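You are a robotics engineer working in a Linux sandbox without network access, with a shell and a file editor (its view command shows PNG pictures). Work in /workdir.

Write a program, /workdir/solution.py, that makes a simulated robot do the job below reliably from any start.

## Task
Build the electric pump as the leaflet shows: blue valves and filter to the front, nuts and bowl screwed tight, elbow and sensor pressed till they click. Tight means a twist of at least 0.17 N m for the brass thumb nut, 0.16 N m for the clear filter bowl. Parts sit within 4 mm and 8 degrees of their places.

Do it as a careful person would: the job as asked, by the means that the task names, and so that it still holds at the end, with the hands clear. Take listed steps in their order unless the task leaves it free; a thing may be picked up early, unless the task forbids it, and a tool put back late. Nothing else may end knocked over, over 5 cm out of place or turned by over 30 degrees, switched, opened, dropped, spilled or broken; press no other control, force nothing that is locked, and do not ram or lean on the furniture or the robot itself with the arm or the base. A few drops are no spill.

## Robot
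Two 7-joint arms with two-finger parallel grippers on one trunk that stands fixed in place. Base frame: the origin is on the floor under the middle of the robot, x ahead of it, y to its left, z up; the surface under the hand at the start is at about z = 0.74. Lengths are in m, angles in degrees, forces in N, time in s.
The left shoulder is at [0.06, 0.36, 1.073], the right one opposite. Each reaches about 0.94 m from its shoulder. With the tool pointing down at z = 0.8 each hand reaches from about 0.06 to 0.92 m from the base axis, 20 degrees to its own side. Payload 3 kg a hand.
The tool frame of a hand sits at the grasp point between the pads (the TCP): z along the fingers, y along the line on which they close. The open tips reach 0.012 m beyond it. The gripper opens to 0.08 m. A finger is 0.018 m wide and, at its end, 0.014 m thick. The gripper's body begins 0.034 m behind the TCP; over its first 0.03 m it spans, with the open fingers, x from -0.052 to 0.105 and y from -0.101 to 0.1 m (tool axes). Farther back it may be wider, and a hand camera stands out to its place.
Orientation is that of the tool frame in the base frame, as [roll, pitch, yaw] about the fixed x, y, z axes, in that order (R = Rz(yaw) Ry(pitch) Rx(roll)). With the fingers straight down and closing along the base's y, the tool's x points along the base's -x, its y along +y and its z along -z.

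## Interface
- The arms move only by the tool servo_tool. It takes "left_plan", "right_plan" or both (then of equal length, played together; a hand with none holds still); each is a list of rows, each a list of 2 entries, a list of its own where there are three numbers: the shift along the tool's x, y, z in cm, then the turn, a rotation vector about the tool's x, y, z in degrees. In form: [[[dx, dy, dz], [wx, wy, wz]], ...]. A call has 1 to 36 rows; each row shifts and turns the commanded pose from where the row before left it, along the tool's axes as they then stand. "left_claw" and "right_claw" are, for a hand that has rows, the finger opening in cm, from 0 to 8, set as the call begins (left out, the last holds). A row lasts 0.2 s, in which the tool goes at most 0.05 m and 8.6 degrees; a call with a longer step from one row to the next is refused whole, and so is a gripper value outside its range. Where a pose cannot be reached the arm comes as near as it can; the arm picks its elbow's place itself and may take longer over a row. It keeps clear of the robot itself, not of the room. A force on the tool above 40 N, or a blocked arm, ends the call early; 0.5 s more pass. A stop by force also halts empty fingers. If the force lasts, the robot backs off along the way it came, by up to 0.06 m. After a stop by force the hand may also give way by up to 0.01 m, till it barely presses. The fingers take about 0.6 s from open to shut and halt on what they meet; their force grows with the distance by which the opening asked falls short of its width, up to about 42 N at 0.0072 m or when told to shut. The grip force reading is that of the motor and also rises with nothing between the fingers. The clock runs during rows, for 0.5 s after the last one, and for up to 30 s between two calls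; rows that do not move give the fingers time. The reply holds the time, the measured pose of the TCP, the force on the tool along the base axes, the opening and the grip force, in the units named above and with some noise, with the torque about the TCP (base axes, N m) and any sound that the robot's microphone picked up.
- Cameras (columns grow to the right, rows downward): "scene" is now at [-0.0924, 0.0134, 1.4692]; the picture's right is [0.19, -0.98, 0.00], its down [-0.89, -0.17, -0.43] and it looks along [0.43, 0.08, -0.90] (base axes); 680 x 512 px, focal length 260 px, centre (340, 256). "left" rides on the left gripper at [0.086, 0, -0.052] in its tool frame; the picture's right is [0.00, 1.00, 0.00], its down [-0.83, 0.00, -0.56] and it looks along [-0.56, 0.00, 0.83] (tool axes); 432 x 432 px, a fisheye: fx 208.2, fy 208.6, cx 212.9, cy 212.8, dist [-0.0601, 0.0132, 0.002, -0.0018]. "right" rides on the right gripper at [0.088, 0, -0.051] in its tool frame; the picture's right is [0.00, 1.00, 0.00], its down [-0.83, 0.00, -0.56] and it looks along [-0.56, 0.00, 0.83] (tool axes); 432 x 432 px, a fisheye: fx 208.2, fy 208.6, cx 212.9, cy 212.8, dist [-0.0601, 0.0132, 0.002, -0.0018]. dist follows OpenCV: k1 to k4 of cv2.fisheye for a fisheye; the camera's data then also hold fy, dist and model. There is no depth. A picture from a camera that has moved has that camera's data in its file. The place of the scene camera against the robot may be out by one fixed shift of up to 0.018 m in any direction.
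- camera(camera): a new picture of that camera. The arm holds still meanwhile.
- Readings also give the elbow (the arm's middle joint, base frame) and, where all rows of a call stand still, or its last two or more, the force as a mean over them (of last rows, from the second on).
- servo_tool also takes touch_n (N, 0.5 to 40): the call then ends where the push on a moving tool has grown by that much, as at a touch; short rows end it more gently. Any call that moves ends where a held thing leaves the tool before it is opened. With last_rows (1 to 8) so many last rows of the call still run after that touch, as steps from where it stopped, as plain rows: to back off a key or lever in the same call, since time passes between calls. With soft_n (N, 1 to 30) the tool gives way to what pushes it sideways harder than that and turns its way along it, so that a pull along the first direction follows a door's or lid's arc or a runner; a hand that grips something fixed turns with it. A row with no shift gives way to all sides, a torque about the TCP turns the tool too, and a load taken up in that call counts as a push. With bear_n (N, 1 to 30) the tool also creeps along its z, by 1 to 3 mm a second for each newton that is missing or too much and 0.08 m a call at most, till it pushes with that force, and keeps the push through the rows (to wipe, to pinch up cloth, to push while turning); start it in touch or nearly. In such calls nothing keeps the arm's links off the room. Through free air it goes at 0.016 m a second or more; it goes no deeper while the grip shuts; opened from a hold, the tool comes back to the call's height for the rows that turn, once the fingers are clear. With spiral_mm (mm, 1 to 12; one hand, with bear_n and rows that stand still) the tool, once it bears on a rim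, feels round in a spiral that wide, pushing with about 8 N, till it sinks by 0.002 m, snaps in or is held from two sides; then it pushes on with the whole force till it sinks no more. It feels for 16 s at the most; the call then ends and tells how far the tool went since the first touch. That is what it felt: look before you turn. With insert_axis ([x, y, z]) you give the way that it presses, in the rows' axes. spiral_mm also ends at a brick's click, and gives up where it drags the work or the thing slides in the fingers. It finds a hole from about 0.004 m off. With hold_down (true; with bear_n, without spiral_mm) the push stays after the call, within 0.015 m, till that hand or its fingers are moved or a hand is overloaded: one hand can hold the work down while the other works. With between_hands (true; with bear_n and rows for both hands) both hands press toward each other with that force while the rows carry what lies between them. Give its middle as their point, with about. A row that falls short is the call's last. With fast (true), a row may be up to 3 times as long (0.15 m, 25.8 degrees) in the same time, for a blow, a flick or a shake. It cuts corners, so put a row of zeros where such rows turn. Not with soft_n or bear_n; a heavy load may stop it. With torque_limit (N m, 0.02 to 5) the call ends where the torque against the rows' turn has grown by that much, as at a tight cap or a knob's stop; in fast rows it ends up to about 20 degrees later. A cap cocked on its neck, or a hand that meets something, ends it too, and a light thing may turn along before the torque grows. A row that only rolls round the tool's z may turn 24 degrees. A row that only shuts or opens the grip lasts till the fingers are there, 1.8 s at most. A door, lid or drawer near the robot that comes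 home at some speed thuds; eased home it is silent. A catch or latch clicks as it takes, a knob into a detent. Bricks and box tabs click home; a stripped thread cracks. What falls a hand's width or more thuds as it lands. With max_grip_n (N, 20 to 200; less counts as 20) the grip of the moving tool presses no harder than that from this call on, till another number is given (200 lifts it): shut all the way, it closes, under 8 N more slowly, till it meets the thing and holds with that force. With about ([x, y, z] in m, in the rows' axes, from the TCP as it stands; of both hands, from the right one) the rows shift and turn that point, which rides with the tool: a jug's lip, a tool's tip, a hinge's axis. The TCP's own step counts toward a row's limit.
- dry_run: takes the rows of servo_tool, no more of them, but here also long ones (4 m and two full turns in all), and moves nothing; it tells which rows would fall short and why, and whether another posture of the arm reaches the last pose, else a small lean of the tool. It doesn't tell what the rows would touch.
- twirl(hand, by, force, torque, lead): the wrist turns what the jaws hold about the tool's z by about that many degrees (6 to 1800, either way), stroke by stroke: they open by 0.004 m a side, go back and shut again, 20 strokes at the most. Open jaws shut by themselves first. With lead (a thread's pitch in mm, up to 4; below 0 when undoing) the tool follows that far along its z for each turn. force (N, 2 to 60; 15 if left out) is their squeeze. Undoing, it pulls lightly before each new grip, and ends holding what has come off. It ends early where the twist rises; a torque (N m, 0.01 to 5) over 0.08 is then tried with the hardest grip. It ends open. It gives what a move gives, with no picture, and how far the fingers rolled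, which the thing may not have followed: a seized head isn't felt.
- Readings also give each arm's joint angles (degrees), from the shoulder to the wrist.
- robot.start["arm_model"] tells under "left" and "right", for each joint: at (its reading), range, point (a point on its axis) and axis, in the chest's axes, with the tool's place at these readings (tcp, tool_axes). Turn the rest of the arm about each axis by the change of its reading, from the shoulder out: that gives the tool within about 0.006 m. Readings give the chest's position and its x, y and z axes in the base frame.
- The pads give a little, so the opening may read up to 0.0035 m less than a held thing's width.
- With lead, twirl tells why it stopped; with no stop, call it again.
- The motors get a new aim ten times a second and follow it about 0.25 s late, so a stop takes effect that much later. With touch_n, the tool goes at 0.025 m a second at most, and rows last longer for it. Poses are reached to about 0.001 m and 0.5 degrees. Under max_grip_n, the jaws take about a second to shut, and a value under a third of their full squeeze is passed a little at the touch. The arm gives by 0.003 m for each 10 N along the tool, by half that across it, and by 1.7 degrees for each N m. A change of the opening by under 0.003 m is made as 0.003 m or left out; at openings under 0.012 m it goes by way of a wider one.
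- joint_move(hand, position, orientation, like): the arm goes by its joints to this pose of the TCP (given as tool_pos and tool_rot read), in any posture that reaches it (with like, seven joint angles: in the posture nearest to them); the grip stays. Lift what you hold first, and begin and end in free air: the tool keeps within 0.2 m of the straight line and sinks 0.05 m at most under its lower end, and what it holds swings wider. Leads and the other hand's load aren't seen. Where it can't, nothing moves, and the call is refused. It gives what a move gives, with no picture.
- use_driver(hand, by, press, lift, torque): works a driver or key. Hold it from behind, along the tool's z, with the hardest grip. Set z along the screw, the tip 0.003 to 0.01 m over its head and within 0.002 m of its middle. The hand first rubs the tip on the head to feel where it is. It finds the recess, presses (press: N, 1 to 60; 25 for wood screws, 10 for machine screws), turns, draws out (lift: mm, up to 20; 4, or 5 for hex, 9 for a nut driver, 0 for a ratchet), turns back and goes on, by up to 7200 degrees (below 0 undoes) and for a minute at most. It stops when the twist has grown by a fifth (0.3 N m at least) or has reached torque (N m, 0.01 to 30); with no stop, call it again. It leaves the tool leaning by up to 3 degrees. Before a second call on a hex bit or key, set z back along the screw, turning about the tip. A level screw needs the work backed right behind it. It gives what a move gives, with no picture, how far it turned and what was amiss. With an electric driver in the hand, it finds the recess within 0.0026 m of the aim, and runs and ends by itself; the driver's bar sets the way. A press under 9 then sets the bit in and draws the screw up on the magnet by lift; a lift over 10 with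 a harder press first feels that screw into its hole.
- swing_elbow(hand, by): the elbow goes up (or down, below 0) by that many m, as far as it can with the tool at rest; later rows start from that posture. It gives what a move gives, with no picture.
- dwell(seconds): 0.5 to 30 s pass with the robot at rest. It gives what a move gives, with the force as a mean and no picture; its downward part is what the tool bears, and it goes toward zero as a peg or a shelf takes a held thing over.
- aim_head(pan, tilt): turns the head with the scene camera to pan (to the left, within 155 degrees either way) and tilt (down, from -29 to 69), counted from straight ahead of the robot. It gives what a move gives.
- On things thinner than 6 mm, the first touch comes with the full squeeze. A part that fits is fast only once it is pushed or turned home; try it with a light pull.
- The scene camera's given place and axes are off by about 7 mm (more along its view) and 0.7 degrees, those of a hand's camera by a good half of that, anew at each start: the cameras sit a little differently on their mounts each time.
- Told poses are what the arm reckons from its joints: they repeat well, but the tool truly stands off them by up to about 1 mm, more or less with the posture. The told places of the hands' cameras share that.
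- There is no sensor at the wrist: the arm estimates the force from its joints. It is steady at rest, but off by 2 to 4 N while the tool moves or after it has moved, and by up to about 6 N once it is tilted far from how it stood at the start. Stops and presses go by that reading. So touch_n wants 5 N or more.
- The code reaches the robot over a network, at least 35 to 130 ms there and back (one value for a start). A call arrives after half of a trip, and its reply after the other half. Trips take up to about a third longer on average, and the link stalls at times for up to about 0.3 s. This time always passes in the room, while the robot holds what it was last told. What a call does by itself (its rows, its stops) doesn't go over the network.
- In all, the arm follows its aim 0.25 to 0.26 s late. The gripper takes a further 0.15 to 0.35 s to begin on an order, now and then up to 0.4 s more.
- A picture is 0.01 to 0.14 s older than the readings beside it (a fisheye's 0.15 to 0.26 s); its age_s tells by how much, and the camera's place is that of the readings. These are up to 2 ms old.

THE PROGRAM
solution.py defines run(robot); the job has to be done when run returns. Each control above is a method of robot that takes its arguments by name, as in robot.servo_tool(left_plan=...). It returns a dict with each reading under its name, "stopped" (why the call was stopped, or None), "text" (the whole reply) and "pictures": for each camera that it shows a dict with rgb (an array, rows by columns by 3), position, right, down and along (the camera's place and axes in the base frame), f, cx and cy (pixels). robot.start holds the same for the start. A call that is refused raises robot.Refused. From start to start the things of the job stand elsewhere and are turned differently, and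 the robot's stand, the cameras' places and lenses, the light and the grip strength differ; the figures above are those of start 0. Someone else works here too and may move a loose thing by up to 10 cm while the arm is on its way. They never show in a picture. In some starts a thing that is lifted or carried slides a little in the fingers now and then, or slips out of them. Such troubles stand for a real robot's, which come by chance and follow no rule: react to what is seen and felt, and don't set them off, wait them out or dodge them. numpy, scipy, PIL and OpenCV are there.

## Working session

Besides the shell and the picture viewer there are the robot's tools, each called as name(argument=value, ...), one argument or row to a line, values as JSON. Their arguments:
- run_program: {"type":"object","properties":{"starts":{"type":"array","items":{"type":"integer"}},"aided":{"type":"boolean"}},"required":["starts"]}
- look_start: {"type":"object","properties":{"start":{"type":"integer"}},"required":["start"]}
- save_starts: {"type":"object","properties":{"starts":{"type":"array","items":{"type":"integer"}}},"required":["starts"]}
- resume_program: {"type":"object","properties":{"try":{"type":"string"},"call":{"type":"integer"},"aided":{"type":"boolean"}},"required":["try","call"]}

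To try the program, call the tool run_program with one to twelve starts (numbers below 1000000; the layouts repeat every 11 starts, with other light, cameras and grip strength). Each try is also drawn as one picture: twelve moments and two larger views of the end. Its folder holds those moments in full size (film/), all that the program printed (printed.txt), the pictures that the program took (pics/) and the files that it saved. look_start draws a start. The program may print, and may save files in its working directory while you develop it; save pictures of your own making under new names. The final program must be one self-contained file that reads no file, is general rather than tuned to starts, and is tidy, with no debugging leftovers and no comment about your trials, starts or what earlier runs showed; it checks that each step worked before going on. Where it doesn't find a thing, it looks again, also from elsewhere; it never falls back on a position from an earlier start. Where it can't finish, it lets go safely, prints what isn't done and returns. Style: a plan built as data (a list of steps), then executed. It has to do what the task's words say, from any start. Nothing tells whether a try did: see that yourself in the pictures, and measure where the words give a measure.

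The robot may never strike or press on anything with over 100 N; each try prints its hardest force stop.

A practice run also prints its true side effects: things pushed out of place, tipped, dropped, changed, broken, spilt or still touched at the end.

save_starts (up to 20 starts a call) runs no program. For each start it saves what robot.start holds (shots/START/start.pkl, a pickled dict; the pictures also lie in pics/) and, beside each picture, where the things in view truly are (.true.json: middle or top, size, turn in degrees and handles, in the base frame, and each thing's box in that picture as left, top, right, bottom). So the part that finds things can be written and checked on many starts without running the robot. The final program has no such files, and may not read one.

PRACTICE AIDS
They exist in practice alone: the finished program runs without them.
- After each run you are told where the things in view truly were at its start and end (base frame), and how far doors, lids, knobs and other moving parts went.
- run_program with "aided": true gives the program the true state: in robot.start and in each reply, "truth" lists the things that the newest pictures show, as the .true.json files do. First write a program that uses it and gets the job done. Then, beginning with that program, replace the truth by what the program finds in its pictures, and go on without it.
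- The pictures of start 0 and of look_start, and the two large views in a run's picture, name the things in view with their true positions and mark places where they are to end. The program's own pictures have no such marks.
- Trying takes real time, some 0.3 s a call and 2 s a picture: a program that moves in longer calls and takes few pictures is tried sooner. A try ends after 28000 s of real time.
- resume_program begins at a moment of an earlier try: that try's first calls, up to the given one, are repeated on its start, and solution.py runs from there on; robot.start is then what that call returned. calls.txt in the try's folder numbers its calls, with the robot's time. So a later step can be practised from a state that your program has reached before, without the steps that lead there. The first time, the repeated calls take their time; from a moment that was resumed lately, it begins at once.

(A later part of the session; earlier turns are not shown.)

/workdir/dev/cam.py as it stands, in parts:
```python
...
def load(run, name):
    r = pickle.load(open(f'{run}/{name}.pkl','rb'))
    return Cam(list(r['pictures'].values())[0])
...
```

```bash
cd /workdir; cat src/a_geometry.py src/b_models.py src/c_vision.py
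```

```text
"""Builds the electric pump of the leaflet.

Lengths are in mm and angles in degrees; a pose is a 4 x 4 matrix in the base frame unless
its name says otherwise.  Every part is described by a few solids.  The same description is
used to find the part in pictures, to choose a grasp and to keep the hands clear of it.
"""
import itertools
from dataclasses import dataclass, field

import cv2
import numpy as np
from scipy.spatial.transform import Rotation


# ---------------------------------------------------------------- poses

X, Y, Z = np.eye(3)
DOWN = np.diag([-1.0, 1.0, -1.0, 1.0])


class Trouble(Exception):
    """Something did not go as it should."""


def unit(v):
    return v / np.maximum(np.linalg.norm(v, axis=-1, keepdims=True), 1e-9)


def shift(*v):
    m = np.eye(4)
    m[:3, 3] = np.ravel(v)
    return m


def turn(axis, angle=1.0):
    m = np.eye(4)
    m[:3, :3] = cv2.Rodrigues(np.radians(np.asarray(axis, float) * angle))[0]
    return m


def inverse(m):
    return np.linalg.inv(m)


def apply(m, points):
    return np.asarray(points) @ m[:3, :3].T + m[:3, 3]


def rotvec(m):
    return Rotation.from_matrix(m[:3, :3]).as_rotvec(degrees=True)


def angle_between(a, b):
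    return np.degrees(np.arctan2(np.linalg.norm(np.cross(a, b), axis=-1), (a * b).sum(-1)))


def heading(v):
    return np.degrees(np.arctan2(v[1], v[0]))


def rotation_of(m):
    out = m.copy()
    out[:3, 3] = 0
    return out


def swing(a, b):
    """The shortest rotation that takes direction a to direction b."""
    axis = np.cross(a, b)
    return turn(unit(axis) if np.linalg.norm(axis) > 1e-6 else X, angle_between(a, b))


def nudge(pose, x, pivot):
    """The pose shifted by x[:3] and turned by x[3:] about the pivot."""
    return shift(pivot + x[:3]) @ turn(x[3:]) @ shift(-pivot) @ pose


def distance(a, b):
    return float(np.linalg.norm(a[:3, 3] - b[:3, 3]))


# ---------------------------------------------------------------- shapes

def spaced(length, step):
    n = max(1, round(length / step))
    return (np.arange(n) + 0.5) / n


class Solid:
    """A convex prism along the z of its frame.

    It keeps its planes, samples of its edges (point, direction, the two faces' normals,
    crease) and samples of its skin (point, normal).  Without height it is a painted patch
    or the mouth of a hole on the face of another solid.
    """

    def __init__(self, outline, z0, z1, paint, frame=None, step=2.0, lines="bts"):
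        self.paint, self.patch = paint, z0 == z1
        frame = np.eye(4) if frame is None else frame
        low, high = (np.c_[outline, np.full(len(outline), z)] for z in (z0, z1))
        sides = np.roll(low, -1, 0) - low
        normals = unit(np.cross(sides, Z))
        planes = np.c_[np.vstack([normals, Z, -Z]), np.r_[(normals * low).sum(1), z1, -z0]]
        edges, skin, rims = [np.zeros((0, 13))], [np.zeros((0, 6))], []

        def add(target, points, *rest):
            target.append(np.c_[points, np.tile(np.hstack(rest), (len(points), 1))])

        levels = np.outer(spaced(z1 - z0, step), Z * (z1 - z0))
        for i, (side, normal) in enumerate(zip(sides, normals)):
            along = np.outer(spaced(np.linalg.norm(side), step), side)
            rims += [low[i] + along, high[i] + along]
            if "t" in lines:
                add(edges, high[i] + along, unit(side), Z if self.patch else normal, Z, 1)
            if self.patch:
                continue
            if "b" in lines:
                add(edges, low[i] + along, unit(side), normal, -Z, 1)
            if "s" in lines:
                add(edges, low[i] + levels, Z, normals[i - 1], normal, normal @ normals[i - 1] < 0.8)
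            add(skin, (low[i] + along[:, None] + levels).reshape(-1, 3), normal)
        span = np.ptp(outline, axis=0)
        grid = np.stack(np.meshgrid(*(spaced(s, step) * s for s in span)), -1).reshape(-1, 2) + outline.min(0)
        grid = grid[(grid @ planes[:-2, :2].T < planes[:-2, 3]).all(1)]
        if not self.patch:
            add(skin, np.c_[grid, np.full(len(grid), z1)], Z)
            add(skin, np.c_[grid, np.full(len(grid), z0)], -Z)
        r = frame[:3, :3].T
        edges, skin = np.vstack(edges), np.vstack(skin)
        self.edges = np.c_[apply(frame, edges[:, :3]), edges[:, 3:6] @ r, edges[:, 6:9] @ r,
                           edges[:, 9:12] @ r, edges[:, 12]]
        self.skin = np.c_[apply(frame, skin[:, :3]), skin[:, 3:] @ r]
        self.rims = apply(frame, np.vstack(rims + [low, high]))
        self.normals = planes[:, :3] @ r
        self.offsets = planes[:, 3] + self.normals @ frame[:3, 3]
        self.centre = (self.rims.min(0) + self.rims.max(0)) / 2
        self.radius = np.linalg.norm(self.rims - self.centre, axis=1).max()

    def gap(self, points):
        """How far the points lie outside the solid; below zero inside."""
        return (points @ self.normals.T - self.offsets).max(-1)

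    def crosses(self, points, rays):
        """Which of the rays that leave the points pass through the solid."""
        to_centre = self.centre - points
        near = np.flatnonzero((to_centre ** 2).sum(1) - np.maximum((to_centre * rays).sum(1), 0) ** 2
                              < self.radius ** 2)
        hit = np.zeros(len(points), bool)
        if len(near):
            rate = rays[near] @ self.normals.T + 1e-9
            t = (self.offsets - 0.05 - points[near] @ self.normals.T) / rate
            hit[near] = np.where(rate > 0, t, 1e9).min(1) - np.where(rate < 0, t, 0).max(1, initial=0) > 0.4
        return hit


def cylinder(radius, z0, z1, paint, at=(0, 0), **more):
    n = int(np.clip(radius * 2.5, 16, 40))
    a = spaced(n, 1) * 2 * np.pi
    return Solid(np.c_[np.cos(a), np.sin(a)] * radius + at, z0, z1, paint, **more)


def block(length, width, z0, z1, paint, at=(0, 0), corner=0, **more):
    outline = []
    for k, signs in enumerate([(1, 1), (-1, 1), (-1, -1), (1, -1)]):
        for a in np.radians(90 * k + (np.linspace(0, 90, 5) if corner else np.zeros(1))):
            outline.append(signs * (np.array([length, width]) / 2 - corner) + corner * np.array([np.cos(a), np.sin(a)]))
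    return Solid(np.array(outline) + at, z0, z1, paint, **more)


def disc(radius, z, paint=None, at=(0, 0), under=False):
    """A round patch facing up, or down if under; without paint, a hole."""
    frame = shift(*at, z) @ turn(X, 180 * under)
    return cylinder(radius, 0, 0, paint, frame=frame)


def bore(radius, z0, z1, at=(0, 0)):
    return [disc(radius, z0, at=at, under=True), disc(radius, z1, at=at)]


class Shape:
    """Solids and patches that move as one."""

    def __init__(self, *pieces):
        self.pieces = pieces
        self.solids = [s for s in pieces if not s.patch]
        self.edges = np.vstack([s.edges for s in pieces])
        skin = np.vstack([s.skin for s in self.solids])
        paint = np.concatenate([np.full(len(s.skin), s.paint, object) for s in self.solids])
        outside = np.all([s.gap(skin[:, :3] + 0.2 * skin[:, 3:]) > 0 for s in self.solids], axis=0)
        for s in pieces:
            if s.patch:
                paint[s.gap(skin[:, :3]) < 0.05] = s.paint
        self.rims = np.vstack([s.rims for s in self.solids])
        self.cloud = np.vstack([skin[outside, :3], self.rims])
        self.cloud = self.cloud[np.unique(np.round(self.cloud / 1.5), axis=0, return_index=True)[1]]
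        painted = np.flatnonzero(outside & np.array([p in PAINTS for p in paint]))
        painted = np.random.default_rng(0).permutation(painted)[:500]
        self.skin = skin[painted]
        self.paint = np.array([list(PAINTS).index(p) for p in paint[painted]], int)
        self.centre = (self.rims.min(0) + self.rims.max(0)) / 2
        self.radius = np.linalg.norm(self.rims - self.centre, axis=1).max()

    def hides(self, points, eye):
        rays = unit(eye - points)
        hit = np.zeros(len(points), bool)
        for solid in self.solids:
            hit |= solid.crosses(points, rays)
        return hit

    def edges_seen(self, eye):
        e = self.edges
        ray = eye - e[:, :3]
        first, second = (e[:, 6:9] * ray).sum(1) > 0, (e[:, 9:12] * ray).sum(1) > 0
        e = e[(first ^ second) | (first & second & (e[:, 12] > 0))]
        return e[~self.hides(e[:, :3], eye)]

    def skin_seen(self, eye):
        facing = (unit(eye - self.skin[:, :3]) * self.skin[:, 3:]).sum(1)
        keep = np.flatnonzero(facing > 0.15)
        keep = keep[~self.hides(self.skin[keep, :3], eye)]
        return self.skin[keep, :3], self.paint[keep], facing[keep]

    def gap(self, points):
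        return np.min([s.gap(points) for s in self.solids], axis=0)


# ---------------------------------------------------------------- the kit

PAINTS = {k: None for k in "wood mat brass orange steel grey black cream white clear blue red green board motor gauze".split()}

STUDS = [(-42, 0), (42, 0)]
SIDEWAYS = turn(Y, 90)


@dataclass(frozen=True)
class Hold:
    """Where the pads may close on a part: a stretch of its z, seen along the closing line."""
    width: float
    z: tuple
    at: tuple = (0, 0)
    closing: tuple = None
    length: float = 0
    cost: float = 0


@dataclass(frozen=True, eq=False)
class Kind:
    """A kind of part.  Its z points up as it sits in the pump, with the foot at zero."""
    name: str
    shape: Shape
    paints: tuple
    holds: tuple
    rests: tuple
    turns: int = 0
    two_faced: bool = False


def slab(height, paint):
    return [block(104, 56, 0, height, paint, corner=6, step=3)] + [d for at in STUDS for d in bore(3.3, 0, height, at)]


def tilts(*angles):
    return tuple((a, 0) for a in angles)


def valve(paint):
    shape = Shape(cylinder(3.4, 0, 6.4, paint, step=1.2), cylinder(7.6, 6.4, 8.4, paint, step=1.2),
                  cylinder(6.2, 8.4, 16.6, paint, step=1.2))
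    return Kind(paint + " valve", shape, (paint,), (Hold(12.4, (8.4, 16.6)),), tilts(0, 101, 180, 57))


HUB = Kind("hub", Shape(cylinder(13.2, 0, 2.8, "brass"), cylinder(10.4, 2.8, 16.5, "brass"), *bore(4.4, 0, 16.5)),
           ("brass",), (Hold(20.8, (3, 16.5)),), tilts(0, 180, 101))
BEARING = Kind("bearing", Shape(cylinder(17.5, 0, 10.8, "steel", step=1.5),
                                *[disc(r, z, paint, under=z == 0) for z in (0, 10.8)
                                  for r, paint in ((15.4, "red"), (13.3, "steel"), (11, None))]),
               ("red", "steel"), (Hold(35, (0, 10.8)),), tilts(0, 90), two_faced=True)
HOUSING = Kind("housing", Shape(*slab(19.7, "grey"), *bore(19.7, 0, 19.7)),
               ("grey",), (Hold(56, (0, 19.7), closing=(90,), length=90),), tilts(0, 90), 2, True)
DIAPHRAGM = Kind("diaphragm", Shape(*slab(4.8, "black"), *bore(8.4, 0, 4.8, (-16, 0)), *bore(8.4, 0, 4.8, (16, 0))),
                 ("black",), (Hold(56, (0, 4.8), closing=(90,), length=90),), tilts(0), 2, True)
PISTON = Kind("piston", Shape(cylinder(7.6, 0, 5, "orange"), cylinder(11.9, 5, 14.6, "orange")),
              ("orange",), (Hold(24, (5, 14.6)),), tilts(0, 180, 90, 49))
PLATE = Kind("valve plate", Shape(*slab(17.8, "cream"),
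                                  *[disc(r, 17.8, paint, (x, y)) for x in (-16, 16)
                                    for y, ring in ((-12, "blue"), (12, "red")) for r, paint in ((9, ring), (3.5, None))],
                                  *[disc(13, 0, at=(x, 0), under=True) for x in (-16, 16)]),
             ("cream",), (Hold(56, (0, 17.8), closing=(90,), length=90),), tilts(0, 180, 90, -90), 1)
BLUE_VALVE, RED_VALVE = valve("blue"), valve("red")
BARB = shift(0, -48, 10) @ inverse(SIDEWAYS)
HEAD = Kind("pump head", Shape(*slab(19.8, "black"), cylinder(11, 19.8, 26.8, "black"), disc(6.3, 26.8),
                               cylinder(14, 0, 27.4, "black", (0, 41)), disc(13.9, 27.4, "red", (0, 41)),
                               disc(9.3, 27.4, None, (0, 41)),
                               cylinder(21.3, 0, 23, "black", (0, -48)), cylinder(17.2, 23, 31.3, "black", (0, -48)),
                               disc(13.3, 31.3, at=(0, -48)),
                               cylinder(7, 21.5, 26, "blue", frame=BARB), cylinder(5, 26, 41.5, "black", frame=BARB)),
            ("black",), (Hold(56, (0, 19.8), (36, 0), (90,), 20), Hold(22, (20, 26.8), cost=4)), tilts(0, 177), 1)
NUT = Kind("thumb nut", Shape(cylinder(7.3, 0, 5, "brass"), cylinder(12.5, 5, 14.6, "brass"), *bore(3.2, 0, 14.6)),
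           ("brass",), (Hold(25, (5, 14.6)),), tilts(0, 180, 90, 44))
FILTER = Kind("filter", Shape(cylinder(12.8, 0, 35.8, "gauze"),
                              *[disc(r, z, paint, under=z == 0) for z in (0, 35.8)
                                for r, paint in ((12.75, "white"), (10.4, None))]),
              ("white", "gauze"), (Hold(25, (16, 35.8)), Hold(25, (8, 28), cost=1)), tilts(0, 90), two_faced=True)
BOWL = Kind("bowl", Shape(cylinder(21.3, 0, 8, "gauze"), cylinder(21.5, 8, 35.3, "clear", lines="ts"), disc(18, 0, under=True)),
            ("clear",), (Hold(43, (16, 35.3)), Hold(43, (9, 27), cost=1)), tilts(0, 180, 90))
SPOUT = shift(0, 0, 30.5) @ SIDEWAYS
ELBOW = Kind("elbow", Shape(cylinder(7.5, 0, 14, "white"), cylinder(11.1, 14, 38.8, "white"),
                            cylinder(7, 12, 16, "red", frame=SPOUT), cylinder(5.5, 16, 32, "white", frame=SPOUT)),
             ("white",), (Hold(22.2, (14, 38.8), closing=(90, 75, 105)), Hold(43, (26, 35), (10.5, 0), (0,), cost=2),
                          Hold(22.2, (14, 23), closing=(0,), cost=3)), ((0, 0), (180, 0), (90, 10), (-90, 10)), 1)
SENSOR = Kind("sensor", Shape(cylinder(5.7, 0, 7.5, "brass"), cylinder(12.9, 7.5, 26, "green"),
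                              *[block(5, 0.8, 26, 32.5, "brass", (0, y), lines="ts") for y in (-5, 5)]),
              ("green",), (Hold(26, (7.5, 26), closing=tuple(range(0, 180, 15))),),
              ((0, 0), (90, 0), (90, 45), (90, 90), (90, 135), (150, 0)), 2)


# ---------------------------------------------------------------- the work place

# The motor stand.  Its frame is the pump's: origin on the motor plate, x to the right, y to the back.
STAND = Shape(block(103, 55.5, -4, 0, "steel", step=3), cylinder(3.8, 0, 14, "steel", lines="s"),
              *[cylinder(2.8, 0, 79.5, "steel", at, lines="s") for at in STUDS],
              cylinder(30, -80, -4, "motor", step=4, lines="bs"), block(140, 84, -100, -80, "board", step=4),
              *[disc(4, -80, "steel", (x, y)) for x in (-60, 60) for y in (-32, 32)])
STAND_HEIGHT = 100
MAT_SIZE = (270, 310)
MAT_HEIGHT = 8
MAT = Shape(block(*MAT_SIZE, 0, MAT_HEIGHT, "mat", step=8, lines="t"))
LEAFLET = Shape(block(428, 303, -2, 0, "white", (0, 151.5), frame=turn(X, 60), step=10, lines="t"))


def finger_pads(opening):
    return Shape(*[block(16.4, 8.2, -4.5, 11.3, "black", (0, side * (opening / 2 + 3.9)), step=1.2) for side in (1, -1)])


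# ---------------------------------------------------------------- pictures

class Picture:
    """One picture, with its lens, the place of its camera and what hides part of it."""

    def __init__(self, data):
        self.rgb = np.asarray(data["rgb"])
        self.focal = np.array([data["f"], data.get("fy", data["f"])], float)
        self.middle = np.array([data["cx"], data["cy"]], float)
        self.dist = np.r_[1, data["dist"]][::-1] if data.get("model") == "fisheye" else None
        self.told = shift(np.array(data["position"]) * 1000)
        self.told[:3, :3] = Rotation.from_matrix(np.array([data["right"], data["down"], data["along"]]).T).as_matrix()
        self.camera = self.told
        self.screens = []
        self.tones = cv2.GaussianBlur(np.sqrt(self.rgb.astype(np.float32) / 255), (0, 0), 0.6)
        self._lines = None

    def pixels(self, q):
        """Where points given in the camera's frame appear."""
        if self.dist is None:
            return q[..., :2] / np.maximum(q[..., 2:], 1e-6) * self.focal + self.middle
        r = np.hypot(q[..., 0], q[..., 1]) + 1e-9
        t = np.minimum(np.arctan2(r, q[..., 2]), 1.4)
        return q[..., :2] * (t * np.polyval(self.dist, t * t) / r)[..., None] * self.focal + self.middle

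    def project(self, points):
        return self.pixels(apply(inverse(self.camera), points))

    def rays(self, uv):
        xy = (np.asarray(uv, float) - self.middle) / self.focal
        if self.dist is None:
            return unit(np.concatenate([xy, np.ones_like(xy[..., :1])], -1)) @ self.camera[:3, :3].T
        d = t = np.linalg.norm(xy, axis=-1, keepdims=True) + 1e-9
        for _ in range(6):
            t = d / np.polyval(self.dist, np.minimum(t * t, 2))
        return np.concatenate([xy * np.sin(t) / d, np.cos(t)], -1) @ self.camera[:3, :3].T

    def on_level(self, uv, z):
        ray, eye = self.rays(uv), self.camera[:3, 3]
        return eye + ray * (z - eye[2]) / np.minimum(ray[..., 2:], -1e-3)

    def inside(self, uv):
        size = np.array(self.rgb.shape[1::-1])
        if self.dist is not None:
            return np.linalg.norm(uv - size / 2, axis=-1) < size[0] / 2 - 10
        return ((uv > 3) & (uv < size - 4)).all(-1)

    def free(self, q, screens=()):
        """Which points, given in the camera's frame, lie in the picture and are not hidden."""
        clear = self.inside(self.pixels(q))
        for shape, pose in list(self.screens) + [(s, inverse(self.camera) @ p) for s, p in screens]:
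            back = inverse(pose)
            clear &= ~shape.hides(apply(back, q), back[:3, 3])
        return clear

    def outline(self, shape, pose, screens=()):
        """The edges seen of a shape that has this pose in the camera's frame: points, pixels, normals."""
        edges = shape.edges_seen(inverse(pose)[:3, 3])
        edges = edges[self.free(apply(pose, edges[:, :3]), screens)]
        uv = self.pixels(apply(pose, edges[:, :3]))
        along = unit(self.pixels(apply(pose, edges[:, :3] + 0.1 * edges[:, 3:6])) - uv)
        return edges[:, :3], uv, along[:, ::-1] * (-1, 1)

    def nearest_edges(self, uv, normals, reach):
        """For each pixel the offset to the best edge along its normal, and how clear that edge is."""
        steps = np.arange(-reach - 1, reach + 1.01, 0.5)
        profile = 0
        for side in (-1, 0, 1):
            at = (uv + side * normals[:, ::-1] * (-1, 1))[:, None] + steps[:, None] * normals[:, None]
            profile = profile + cv2.remap(self.tones, at.astype(np.float32), None, cv2.INTER_CUBIC) / 3
        slope = np.linalg.norm(profile[:, 2:] - profile[:, :-2], axis=2)
        before, here, after = slope[:, :-2], slope[:, 1:-1], slope[:, 2:]
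        peak = (here >= before) & (here >= after)
        merit = peak * np.minimum(here, 0.08) * np.exp(-0.5 * (steps[2:-2] / (0.8 * reach)) ** 2)
        best = np.arange(len(uv)), merit.argmax(1)
        a, b, c = before[best], here[best], after[best]
        weight = peak[best] * np.clip((b - 0.008) / 0.03, 0, 1)
        offset = steps[2:-2][best[1]] + 0.25 * (a - c) / np.minimum(a - 2 * b + c, -1e-6)
        return np.where(weight > 0, offset, 0), weight

    @property
    def lines(self):
        """For eight directions, how clearly an edge faces that way at each pixel."""
        if self._lines is None:
            tones = cv2.GaussianBlur(self.tones, (0, 0), 0.6)
            gx, gy = (cv2.Sobel(tones, cv2.CV_32F, *d, scale=0.125) for d in ((1, 0), (0, 1)))
            xx, xy, yy = (gx * gx).sum(2), (gx * gy).sum(2), (gy * gy).sum(2)
            total = xx + yy + 1e-9
            strength = total / (total + 0.012 ** 2)
            maps = []
            for a in np.arange(8) * np.pi / 8:
                share = (xx * np.cos(a) ** 2 + xy * np.sin(2 * a) + yy * np.sin(a) ** 2) / total
                maps.append((strength * share ** 4).astype(np.float32))
            self._lines = np.array(maps)
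        return self._lines

    def lookup(self, maps, layers, uv):
        u = np.clip(np.rint(uv[..., 0]).astype(int), 0, maps.shape[2] - 1)
        v = np.clip(np.rint(uv[..., 1]).astype(int), 0, maps.shape[1] - 1)
        return maps[layers, v, u]

    def line_match(self, uv, normals):
        layers = np.rint(np.arctan2(normals[:, 1], normals[:, 0]) / (np.pi / 8)).astype(int) % 8
        return self.lookup(self.lines, layers, uv)


def fit_edges(sightings, spread, reaches):
    """Finds the parameters that lay model edges on picture edges.

    sightings(x) lists (picture, shape, pose in the camera's frame, screens); spread holds
    how far each parameter is expected to go from zero.  Returns the parameters, the share
    of the edges that were met and the parameters' uncertainty.
    """
    spread = np.maximum(np.asarray(spread, float), 1e-4)
    x, free = np.zeros(len(spread)), np.flatnonzero(spread > 1e-3)
    share, doubt = 0.0, spread.copy()
    for reach in reaches:
        now = sightings(x)
        moved = [sightings(x + 0.02 * np.eye(len(x))[i]) for i in free]
        errors, weights, slopes = [], [], []
        for k, (picture, shape, pose, screens) in enumerate(now):
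            points, uv, normals = picture.outline(shape, pose, screens)
            if len(points) < 5:
                continue
            offset, weight = picture.nearest_edges(uv, normals, reach)
            errors.append(offset)
            weights.append(weight)
            slopes.append(np.array([((picture.pixels(apply(m[k][2], points)) - uv) * normals).sum(1) / 0.02
                                    for m in moved]).T)
        if not errors:
            break
        errors, weights, slopes = np.concatenate(errors), np.concatenate(weights), np.vstack(slopes)
        step, prior = np.zeros(len(free)), spread[free] ** -2.0
        for _ in range(8):
            left = errors - slopes @ step
            w = 0.5 * weights / (1 + (left / (0.3 * reach)) ** 2)
            normal = slopes.T @ (slopes * w[:, None]) + np.diag(prior)
            step = np.linalg.solve(normal, slopes.T @ (w * errors) - prior * x[free])
        x[free] += step
        share = float(np.mean(weights * (np.abs(left) < 1)))
        doubt[free] = np.sqrt(np.diag(np.linalg.inv(normal)))
    return x, share, doubt


def refine(pictures, shape, pose, spread, reaches=(3, 2, 1.5), screens=()):
    """The pose after fitting it to the pictures, and the share of edges met."""
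    pivot = apply(pose, shape.centre)
    backs = [inverse(p.camera) for p in pictures]

    def sightings(x):
        moved = nudge(pose, x, pivot)
        return [(p, shape, back @ moved, screens) for p, back in zip(pictures, backs)]

    x, share, _ = fit_edges(sightings, spread, reaches)
    return nudge(pose, x, pivot), share
```

```bash
cd /workdir; cat dev/util.py dev/t_cal.py dev/base.py; cat solution.py; ls runs; ls shots/0 shots/0/pics
```

```text
import pickle, numpy as np, cv2, glob, json
from sol import *
def save(name, rgb): cv2.imwrite(f'/workdir/pics/{name}.png', np.ascontiguousarray(rgb[...,::-1]))
def grid(ims, cols):
    ims=list(ims)
    while len(ims)%cols: ims.append(np.zeros_like(ims[0]))
    return np.vstack([np.hstack(ims[i:i+cols]) for i in range(0,len(ims),cols)])
def loadpic(run,name):
    r=pickle.load(open(f'{run}/{name}.pkl','rb')); h,d=list(r['pictures'].items())[0]
    p=Picture(d); p.hand=h; p.truth=r.get('truth'); st=r.get('state'); p.data=d
    if st and h!='scene':
        p.tool=shift(np.array(st[h+'_tool_pos'])*1000); p.tool[:3,:3]=Rotation.from_euler('xyz',st[h+'_tool_rot'],degrees=True).as_matrix(); p.opening=st[h+'_width']*1000
    return p
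def zoom(p,centre,size,n=300,items=(),gam=0.7,text=None):
    t=np.array(centre,float); c=p.camera[:3,3]; d=unit(t-c); a=np.cross(d,Z)
    if np.linalg.norm(a)<0.2: a=np.cross(d,X)
    a=unit(a); b=np.cross(d,a); i,j=np.meshgrid(*[(np.arange(n)-n/2+.5)*size/n]*2)
    im=cv2.remap(p.rgb,p.project(t+i[...,None]*a+j[...,None]*b).astype(np.float32),None,cv2.INTER_CUBIC)
    im=(255*(im/255.)**gam).astype(np.uint8)
    for k,(shape,pose) in enumerate(items):
        P=apply(pose,p.outline(shape,inverse(p.camera)@pose)[0])-c; P=P*(((t-c)@d)/(P@d))[:,None]+c-t
        for x,y in zip(P@a*n/size+n/2-.5,P@b*n/size+n/2-.5): cv2.circle(im,(int(x*16),int(y*16)),12,[(255,0,255),(0,255,255)][k%2],-1,cv2.LINE_AA,4)
    if text: cv2.putText(im,text,(2,12),0,0.42,(255,255,0),1,cv2.LINE_AA)
    return im
def draw(p,items,scale=1.5):
    im=cv2.resize(p.rgb,None,fx=scale,fy=scale,interpolation=cv2.INTER_CUBIC)
    for shape,pose in items:
        for x,y in (p.outline(shape,inverse(p.camera)@pose)[1]+.5)*scale-.5: cv2.circle(im,(int(x*16),int(y*16)),10,(255,0,255),-1,cv2.LINE_AA,4)
    return im[::-1,::-1].copy() if p.dist is not None else im
from util import *
import time
def pads_cal(ps):
    mount=inverse(ps[0].tool)@ps[0].told
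    shapes=[finger_pads(p.opening) for p in ps]
    g=np.stack(np.meshgrid(*[np.arange(-9,9.1,1.0)]*3),-1).reshape(-1,3); sc=0
    for p,s in zip(ps,shapes):
        pts,uv,n=p.outline(s,inverse(mount)); pts=pts[::3]; n=n[::3]
        sc=sc+p.line_match(p.pixels(apply(inverse(mount),pts[None]-g[:,None])),n).mean(1)
    m0=shift(g[sc.argmax()])@mount
    x,share,dbt=fit_edges(lambda x:[(p,s,inverse(nudge(m0,x,np.zeros(3))),()) for p,s in zip(ps,shapes)],[3,3,3,.4,.4,.4],(2,1.5,1.5))
    m=nudge(m0,x,np.zeros(3)); return m,mount,share,dbt
if __name__=='__main__':
  for s in (11,13,16,18):
    run=f'../runs/007_start{s}'; B,yaw=pickle.load(open(run+'/bench.pkl','rb')); B=B*1000
    out={}
    for h in 'LR':
        ps=[loadpic(run,f'{h}{k}') for k in range(6)]; t=time.time()
        m,mount,share,dbt=pads_cal(ps)
        for p in ps: p.camera=p.told@inverse(mount)@m; p.screens=[(Shape(*[block(24,26,-40,13,None,(0,sg*(p.opening/2+11))) for sg in(1,-1)],block(66,200,-90,-33,None)),inverse(m))]
        if h=='L':
            shape=STAND; use=ps[2:]; best=[]
            for dx in range(-24,25,8):
                for dy in range(-24,25,8):
                    P=shift(B[0]+dx,B[1]+dy,840)@turn(Z,-90); best.append((refine(use[:1],shape,P,[5,5,0,0,0,0],(5,3))[1],dx,dy,P))
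            P=max(best,key=lambda b:b[0])[3]
        else: shape=MAT; use=ps[1:]; P=shift(B[0],B[1],740)@turn(Z,yaw)@shift(10,-245,0)@turn(Z,-90)
        P,sh=refine(use,shape,P,[5,5,5,0,0,2],(8,6,4,3,2,1.5))
        pads=[finger_pads(p.opening) for p in ps]
        def sight(x):
            mm=nudge(m,x[:6],np.zeros(3)); PP=nudge(P,x[6:],P[:3,3])
            return [(p,s,inverse(mm),()) for p,s in zip(ps0,pads)]+[(p,shape,inverse(p.told@inverse(mount)@mm)@PP,()) for p in use]
        ps0=[loadpic(run,f'{h}{k}') for k in range(6)]
        x,sh2,db=fit_edges(sight,[3,3,3,.4,.4,.4,5,5,5,0,0,2],(3,2,1.5,1.5))
        x2,sh3,db=fit_edges(lambda x:sight(x)[6:],[3,3,0,.4,.4,.4,5,5,5,0,0,2],(3,2,1.5,1.5))
        m=nudge(m,x[:6],np.zeros(3)); P=nudge(P,x[6:],P[:3,3])
        np.set_printoptions(precision=2,suppress=True,linewidth=200)
        print(s,h,'mount',m[:3,3],rotvec(m@inverse(mount)),'pads %.2f'%share,'obj',P[:3,3],'%.2f'%heading(P[:3,0]),'%.2f'%sh,'joint dx',x[:6],'nopads',x2[:6])
        out[h]=(m,mount,P)
    pickle.dump(out,open(f'cal{s}.pk','wb'))
import numpy as np, cv2, pickle, json
from scipy.spatial.transform import Rotation as Rot

def rpy(a): return Rot.from_euler('xyz', a, degrees=True).as_matrix()
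def down(yaw=0.0):
    return Rot.from_euler('z', yaw, degrees=True).as_matrix() @ np.diag([-1.0, 1.0, -1.0])
def rot(axis, deg):
    a = np.array(axis, float); return Rot.from_rotvec(a/np.linalg.norm(a)*np.radians(deg)).as_matrix()

class Ex:
    def __init__(s, robot):
        s.r = robot; s.last = robot.start; s.n = 0
    def pose(s, h):
        return np.array(s.last[h+'_tool_pos']), rpy(s.last[h+'_tool_rot'])
    def rows(s, p0, R0, p1, R1, step=0.04, turn=8.0):
        rv = Rot.from_matrix(R0.T @ R1).as_rotvec()
        n = int(max(1, np.ceil(np.linalg.norm(p1-p0)/step), np.ceil(np.degrees(np.linalg.norm(rv))/turn)))
        out = []; R = R0
        for i in range(n):
            out.append([list(map(float, R.T @ (p1-p0)/n*100)), list(map(float, np.degrees(rv)/n))])
            R = R @ Rot.from_rotvec(rv/n).as_matrix()
        return out
    def go(s, h, p, R=None, claw=None, step=0.04, **kw):
        p0, R0 = s.pose(h)
        if R is None: R = R0
        rows = s.rows(p0, R0, np.array(p, float), R, step)
        for i in range(0, len(rows), 36):
            a = {h+'_plan': rows[i:i+36]}
            if claw is not None: a[h+'_claw'] = claw*100
            s.last = s.r.servo_tool(**a, **kw)
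            if s.last['stopped']: print('STOP', s.last['stopped']); break
        q, Q = s.pose(h)
        if np.linalg.norm(q-p)>0.003: print(h, 'at', q.round(4), 'err', ((q-p)*1000).round(1), round(np.degrees(Rot.from_matrix(Q.T@R).magnitude()),2), s.last[h+'_joint angles'])
        return s.last
    def shot(s, cam, name):
        s.last = s.r.dwell(seconds=0.5)
        r = s.r.camera(camera=cam); r['state'] = {k: v for k, v in s.last.items() if k not in ('pictures', 'truth')}
        pickle.dump(r, open(name+'.pkl', 'wb'))
        return r
    def cam_to(s, h, c, Rt):
        s.go(h, np.array(c) - Rt @ np.array([0.087, 0, -0.052]), Rt)
import numpy as np, cv2, pickle, json
from scipy.spatial.transform import Rotation as Rot

def rpy(a): return Rot.from_euler('xyz', a, degrees=True).as_matrix()
def down(yaw=0.0):
    return Rot.from_euler('z', yaw, degrees=True).as_matrix() @ np.diag([-1.0, 1.0, -1.0])
def rot(axis, deg):
    a = np.array(axis, float); return Rot.from_rotvec(a/np.linalg.norm(a)*np.radians(deg)).as_matrix()

class Ex:
    def __init__(s, robot):
        s.r = robot; s.last = robot.start; s.n = 0
    def pose(s, h):
        return np.array(s.last[h+'_tool_pos']), rpy(s.last[h+'_tool_rot'])
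    def rows(s, p0, R0, p1, R1, step=0.04, turn=8.0):
        rv = Rot.from_matrix(R0.T @ R1).as_rotvec()
        n = int(max(1, np.ceil(np.linalg.norm(p1-p0)/step), np.ceil(np.degrees(np.linalg.norm(rv))/turn)))
        out = []; R = R0
        for i in range(n):
            out.append([list(map(float, R.T @ (p1-p0)/n*100)), list(map(float, np.degrees(rv)/n))])
            R = R @ Rot.from_rotvec(rv/n).as_matrix()
        return out
    def go(s, h, p, R=None, claw=None, step=0.04, **kw):
        p0, R0 = s.pose(h)
        if R is None: R = R0
        rows = s.rows(p0, R0, np.array(p, float), R, step)
        for i in range(0, len(rows), 36):
            a = {h+'_plan': rows[i:i+36]}
            if claw is not None: a[h+'_claw'] = claw*100
            s.last = s.r.servo_tool(**a, **kw)
            if s.last['stopped']: print('STOP', s.last['stopped']); break
        q, Q = s.pose(h)
        if np.linalg.norm(q-p)>0.003: print(h, 'at', q.round(4), 'err', ((q-p)*1000).round(1), round(np.degrees(Rot.from_matrix(Q.T@R).magnitude()),2), s.last[h+'_joint angles'])
        return s.last
    def shot(s, cam, name):
        s.last = s.r.dwell(seconds=0.5)
        r = s.r.camera(camera=cam); r['state'] = {k: v for k, v in s.last.items() if k not in ('pictures', 'truth')}
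        pickle.dump(r, open(name+'.pkl', 'wb'))
        return r
    def cam_to(s, h, c, Rt):
        s.go(h, np.array(c) - Rt @ np.array([0.087, 0, -0.052]), Rt)

def run(robot):
    e = Ex(robot)
    d = [t for t in robot.start['truth'] if t['name'] == 'black diaphragm'][0]
    yaw = d['yaw'] + 90; Rb = rot([0,0,1], yaw)
    B = np.array(d['centre']) + Rb @ np.array([-0.115, 0.189, 0]); B[2] = 0
    W = lambda x, y, z: B + Rb @ np.array([x, y, z])
    e.go('left', [0.35, 0.6, 1.1], down(0)); e.go('right', [0.35, -0.55, 1.1], down(0))
    e.last = robot.aim_head(pan=10, tilt=50); e.shot('scene', 'S')
    for k, (x, y, z, a, w) in enumerate([(-0.06,0.36,1.0,0,0.08),(-0.06,0.14,1.0,0,0.05),(0.0,0.0,0.97,0,0.02),(-0.02,0.0,0.97,-45,0.08),(-0.02,-0.02,1.0,50,0.05),(-0.08,0,1.08,0,0.08)]):
        e.go('left', W(x,y,z), down(yaw+a), claw=w); e.shot('left', 'L%d' % k)
    e.go('left', [0.35, 0.6, 1.1], down(0))
    for k, (x, y, z, a, w) in enumerate([(-0.06,-0.48,1.0,0,0.08),(-0.06,-0.26,1.0,0,0.05),(-0.05,-0.25,0.9,0,0.02),(-0.06,-0.25,0.92,-45,0.08),(-0.06,-0.25,0.92,50,0.05),(0.0,-0.2,1.03,0,0.08)]):
        e.go('right', W(x,y,z), down(yaw+a), claw=w); e.shot('right', 'R%d' % k)
    pickle.dump((B, yaw), open('bench.pkl', 'wb'))
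002_start1
003_start0
004_start4
005_start4
006_start6
007_start11
007_start13
007_start16
007_start18
shots/0:
pics
start.pkl

shots/0/pics:
000_left.json
000_left.png
000_left.true.json
000_right.json
000_right.png
000_right.true.json
000_scene.json
000_scene.png
000_scene.true.json
```

View /workdir/start0/pics/000_scene.png

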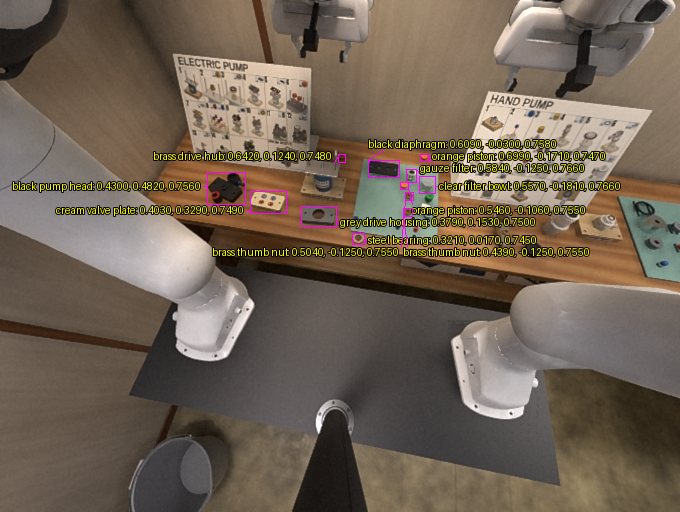

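```bash
cd /workdir; python3 -c "
import json,pickle
for s in (4,):
    d=pickle.load(open(f'shots/{s}/start.pkl','rb'))
    print(d.keys())
    for t in json.load(open(f'shots/{s}/pics/000_scene.true.json')): print(t)
    print(d['arm_model'])
" | cut -c1-900; ls pics | head -80
```

```text
dict_keys(['stopped', 'text', 't', 'left_tool_pos', 'left_tool_rot', 'left_wrist_force', 'left_wrist_torque', 'left_width', 'left_gripper_force', 'left_joint angles', 'left_elbow', 'right_tool_pos', 'right_tool_rot', 'right_wrist_force', 'right_wrist_torque', 'right_width', 'right_gripper_force', 'right_joint angles', 'right_elbow', 'chest position', 'chest axes', 'head pan, tilt', 'pictures', 'arm_model'])
time_s
things
{'left': {'at': [12.6, 6.47, 6.62, 103.91, -0.78, 69.67, 19.44], 'range': [[-164.0, 164.0], [-99.0, 99.0], [-164.0, 164.0], [6.0, 174.0], [-164.0, 164.0], [-33.0, 179.0], [-209.0, 119.0]], 'point': [[0.06, 0.36, 0.0], [0.06, 0.36, 0.0], [0.0947, 0.3522, 0.314], [0.1721, 0.3252, 0.3048], [0.539, 0.1968, 0.2487], [0.539, 0.1968, 0.2487], [0.622, 0.1674, 0.1417]], 'axis': [[0.0, 0.0, -1.0], [0.2182, 0.9759, 0.0], [-0.1099, 0.0246, -0.9936], [0.3286, 0.9444, -0.013], [-0.8842, 0.3124, 0.3474], [0.3331, 0.9429, -0.0002], [0.0001, 0.0002, 1.0]], 'slides': [False, False, False, False, False, False, False], 'tcp': [0.622, 0.1674, 0.0417], 'tool_axes': [[-1.0, 0.0003, 0.0001], [0.0003, 1.0, -0.0002], [-0.0001, -0.0002, -1.0]]}, 'right': {'at': [-0.67, -7.7, -1.33, 118.9, -0.18, 68.81, -1.9], 'range': [[-164.0, 164.0], [-99.0, 99.0], [-164.0, 164.0], [6.0, 174.0], [-164.0, 164.0], [-33.0, 179.0], 
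a0.png
a1.png
b.png
c.png
h.png
l1.png
l2.png
m1.png
m2.png
p1.png
p2.png
```

```bash
cd /workdir; python3 -c "
import json,pickle
for s in (7,):
    d=json.load(open(f'shots/{s}/pics/000_scene.true.json'))
    for t in d['things']: print(t)
import numpy as np
for s in range(11):
    T={}
    for c in ('scene','left','right'):
        for t in json.load(open(f'shots/{s}/pics/000_{c}.true.json'))['things']:
            T[(t['name'],tuple(t.get('centre',t.get('top',[0,0,0]))))]=t
    print(s,' '.join('%s(%d,%d)'%(k[0].split()[-1][:4],k[1][0]*1000,k[1][1]*1000) for k in sorted(T)))
" | cut -c1-420; cat runs/007_start18/calls.txt | head -8
```

```text
{'name': 'brass drive hub', 'centre': [0.5, 0.29, 0.748], 'size': [0.027, 0.027, 0.017], 'yaw': 127.0, 'tilt': 0, 'foot_top_z': [0.74, 0.757], 'box': [312, 227, 321, 236]}
{'name': 'steel bearing', 'centre': [0.368, 0.223, 0.745], 'size': [0.035, 0.035, 0.011], 'yaw': -115.0, 'tilt': 0, 'foot_top_z': [0.74, 0.751], 'box': [316, 266, 329, 278]}
{'name': 'grey drive housing', 'centre': [0.347, 0.33, 0.75], 'size': [0.104, 0.056, 0.02], 'yaw': -104.0, 'tilt': 0, 'foot_top_z': [0.74, 0.76], 'box': [263, 251, 304, 284]}
{'name': 'black diaphragm', 'centre': [0.601, -0.022, 0.758], 'size': [0.104, 0.056, 0.005], 'yaw': -83.0, 'tilt': 0, 'foot_top_z': [0.756, 0.761], 'box': [408, 220, 444, 239]}
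{'name': 'orange piston', 'centre': [0.592, 0.168, 0.747], 'size': [0.024, 0.024, 0.015], 'yaw': 127.0, 'tilt': 0, 'foot_top_z': [0.74, 0.755]}
{'name': 'orange piston', 'centre': [0.453, -0.025, 0.755], 'size': [0.024, 0.024, 0.015], 'yaw': 152.0, 'tilt': 0, 'foot_top_z': [0.748, 0.763], 'box': [414, 264, 423, 273]}
{'name': 'cream valve plate', 'centre': [0.465, 0.394, 0.749], 'size': [0.104, 0.056, 0.018], 'yaw': -107.0, 'tilt': 0, 'foot_top_z': [0.74, 0.758], 'box': [261, 217, 299, 246]}
{'name': 'blue inlet valve', 'centre': [0.368, -0.009, 0.758], 'size': [0.016, 0.016, 0.017], 'yaw': -83.0, 'tilt': 0, 'foot_top_z': [0.75, 0.767], 'box': [404, 289, 410, 296]}
{'name': 'blue inlet valve', 'centre': [0.381, -0.118, 0.758], 'size': [0.016, 0.016, 0.017], 'yaw': -83.0, 'tilt': 0, 'foot_top_z': [0.75, 0.767], 'box': [447, 297, 454, 303]}
{'name': 'red outlet valve', 'centre': [0.374, -0.063, 0.758], 'size': [0.016, 0.016, 0.017], 'yaw': -83.0, 'tilt': 0, 'foot_top_z': [0.75, 0.767], 'box': [425, 293, 432, 299]}
{'name': 'red outlet valve', 'centre': [0.385, -0.155, 0.757], 'size': [0.016, 0.016, 0.017], 'yaw': 114.0, 'tilt': 0, 'foot_top_z': [0.748, 0.765], 'box': [462, 299, 468, 306]}
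{'name': 'black pump head', 'centre': [0.419, 0.575, 0.756], 'size': [0.104, 0.125, 0.032], 'yaw': -6.0, 'tilt': 0, 'foot_top_z': [0.74, 0.772], 'box': [198, 211, 238, 243]}
{'name': 'gauze filter', 'centre': [0.587, -0.119, 0.766], 'size': [0.025, 0.025, 0.036], 'yaw': -83.0, 'tilt': 0, 'foot_top_z': [0.748, 0.784], 'box': [453, 232, 466, 246]}
{'name': 'brass thumb nut', 'centre': [0.452, -0.125, 0.755], 'size': [0.025, 0.025, 0.015], 'yaw': 137.0, 'tilt': 0, 'foot_top_z': [0.748, 0.763], 'box': [451, 274, 461, 283]}
{'name': 'brass thumb nut', 'centre': [0.508, -0.129, 0.755], 'size': [0.025, 0.025, 0.015], 'yaw': -83.0, 'tilt': 0, 'foot_top_z': [0.748, 0.763], 'box': [454, 258, 464, 267]}
{'name': 'clear filter bowl', 'centre': [0.62, -0.181, 0.766], 'size': [0.043, 0.043, 0.036], 'yaw': -83.0, 'tilt': 0, 'foot_top_z': [0.748, 0.784], 'box': [472, 227, 492, 245]}
0 diap(609,-30) head(430,482) valv(379,-100) valv(387,33) hub(642,124) nut(439,-125) nut(504,-125) bowl(557,-181) plat(403,329) filt(584,-125) hous(379,153) pist(546,-106) pist(699,-171) valv(379,-155) valv(379,-45) bear(321,17)
1 diap(847,14) head(625,609) valv(617,-57) valv(617,53) hub(586,160) nut(677,-82) nut(742,-82) bowl(860,-156) plat(674,391) filt(822,-81) hous(571,257) pist(592,-149) pist(609,-231) valv(617,-112) valv(617,-2) bear(850,168)
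2 diap(888,-56) head(660,429) valv(645,-47) valv(656,-122) hub(682,57) nut(724,-161) nut(789,-157) bowl(897,-216) plat(647,285) filt(869,-152) hous(607,136) pist(634,-333) pist(770,-38) valv(659,-84) valv(666,-194) bear(837,69)
3 diap(809,-80) head(641,535) hub(657,-327) nut(639,-175) nut(704,-175) bowl(809,-240) plat(582,89) filt(784,-175) sens(704,-240) hous(610,256) pist(803,73) bear(902,-246) elbo(639,-250)
4 diap(759,-30) head(610,602) valv(529,-100) valv(545,15) hub(845,-149) nut(589,-125) nut(654,-125) bowl(759,-190) plat(619,290) filt(734,-125) hous(592,450) pist(482,85) pist(607,-45) valv(529,-155) valv(529,-45) bear(551,152)
5 diap(840,-93) head(620,551) valv(609,-60) valv(613,-170) hub(597,-302) nut(674,-193) nut(740,-209) bowl(845,-253) plat(576,106) filt(818,-189) hous(668,323) pist(533,-85) pist(792,91) valv(611,-115) valv(614,-225) bear(761,-16)
6 diap(709,-30) head(533,528) valv(479,-100) valv(479,10) hub(445,89) nut(539,-125) nut(604,-125) bowl(709,-190) plat(606,344) filt(711,-117) hous(486,277) pist(415,-6) pist(587,-303) valv(461,-29) valv(479,-155) bear(796,-93)
7 diap(601,-22) head(419,575) valv(368,-9) valv(381,-118) hub(500,290) nut(452,-125) nut(508,-129) bowl(620,-181) plat(465,394) filt(587,-119) hous(347,330) pist(453,-25) pist(592,168) valv(374,-63) valv(385,-155) bear(368,223)
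8 diap(559,20) head(380,560) valv(329,-50) valv(329,60) hub(528,146) nut(389,-75) nut(454,-75) bowl(559,-140) plat(329,355) filt(534,-75) hous(315,224) pist(360,117) pist(652,-3) valv(320,28) valv(329,-105) bear(266,64)
9 diap(804,-75) head(596,484) valv(560,-49) valv(574,-147) hub(611,-366) nut(634,-171) nut(699,-171) bowl(813,-224) plat(828,88) filt(779,-170) hous(593,340) pist(552,-339) pist(596,183) valv(574,-92) valv(585,-224) bear(891,-139)
10 diap(624,-35) head(392,465) valv(394,-103) valv(395,7) hub(317,-227) nut(445,-143) nut(519,-129) bowl(623,-195) plat(335,319) filt(591,-145) hous(359,169) pist(625,123) pist(709,-70) valv(393,-158) valv(394,-48) bear(531,10)
1 2.7 s servo_tool
2 5.7 s servo_tool
3 6.8 s aim_head
4 7.9 s dwell
5 7.9 s camera
6 9.3 s servo_tool
7 10.4 s dwell
8 10.5 s camera
```

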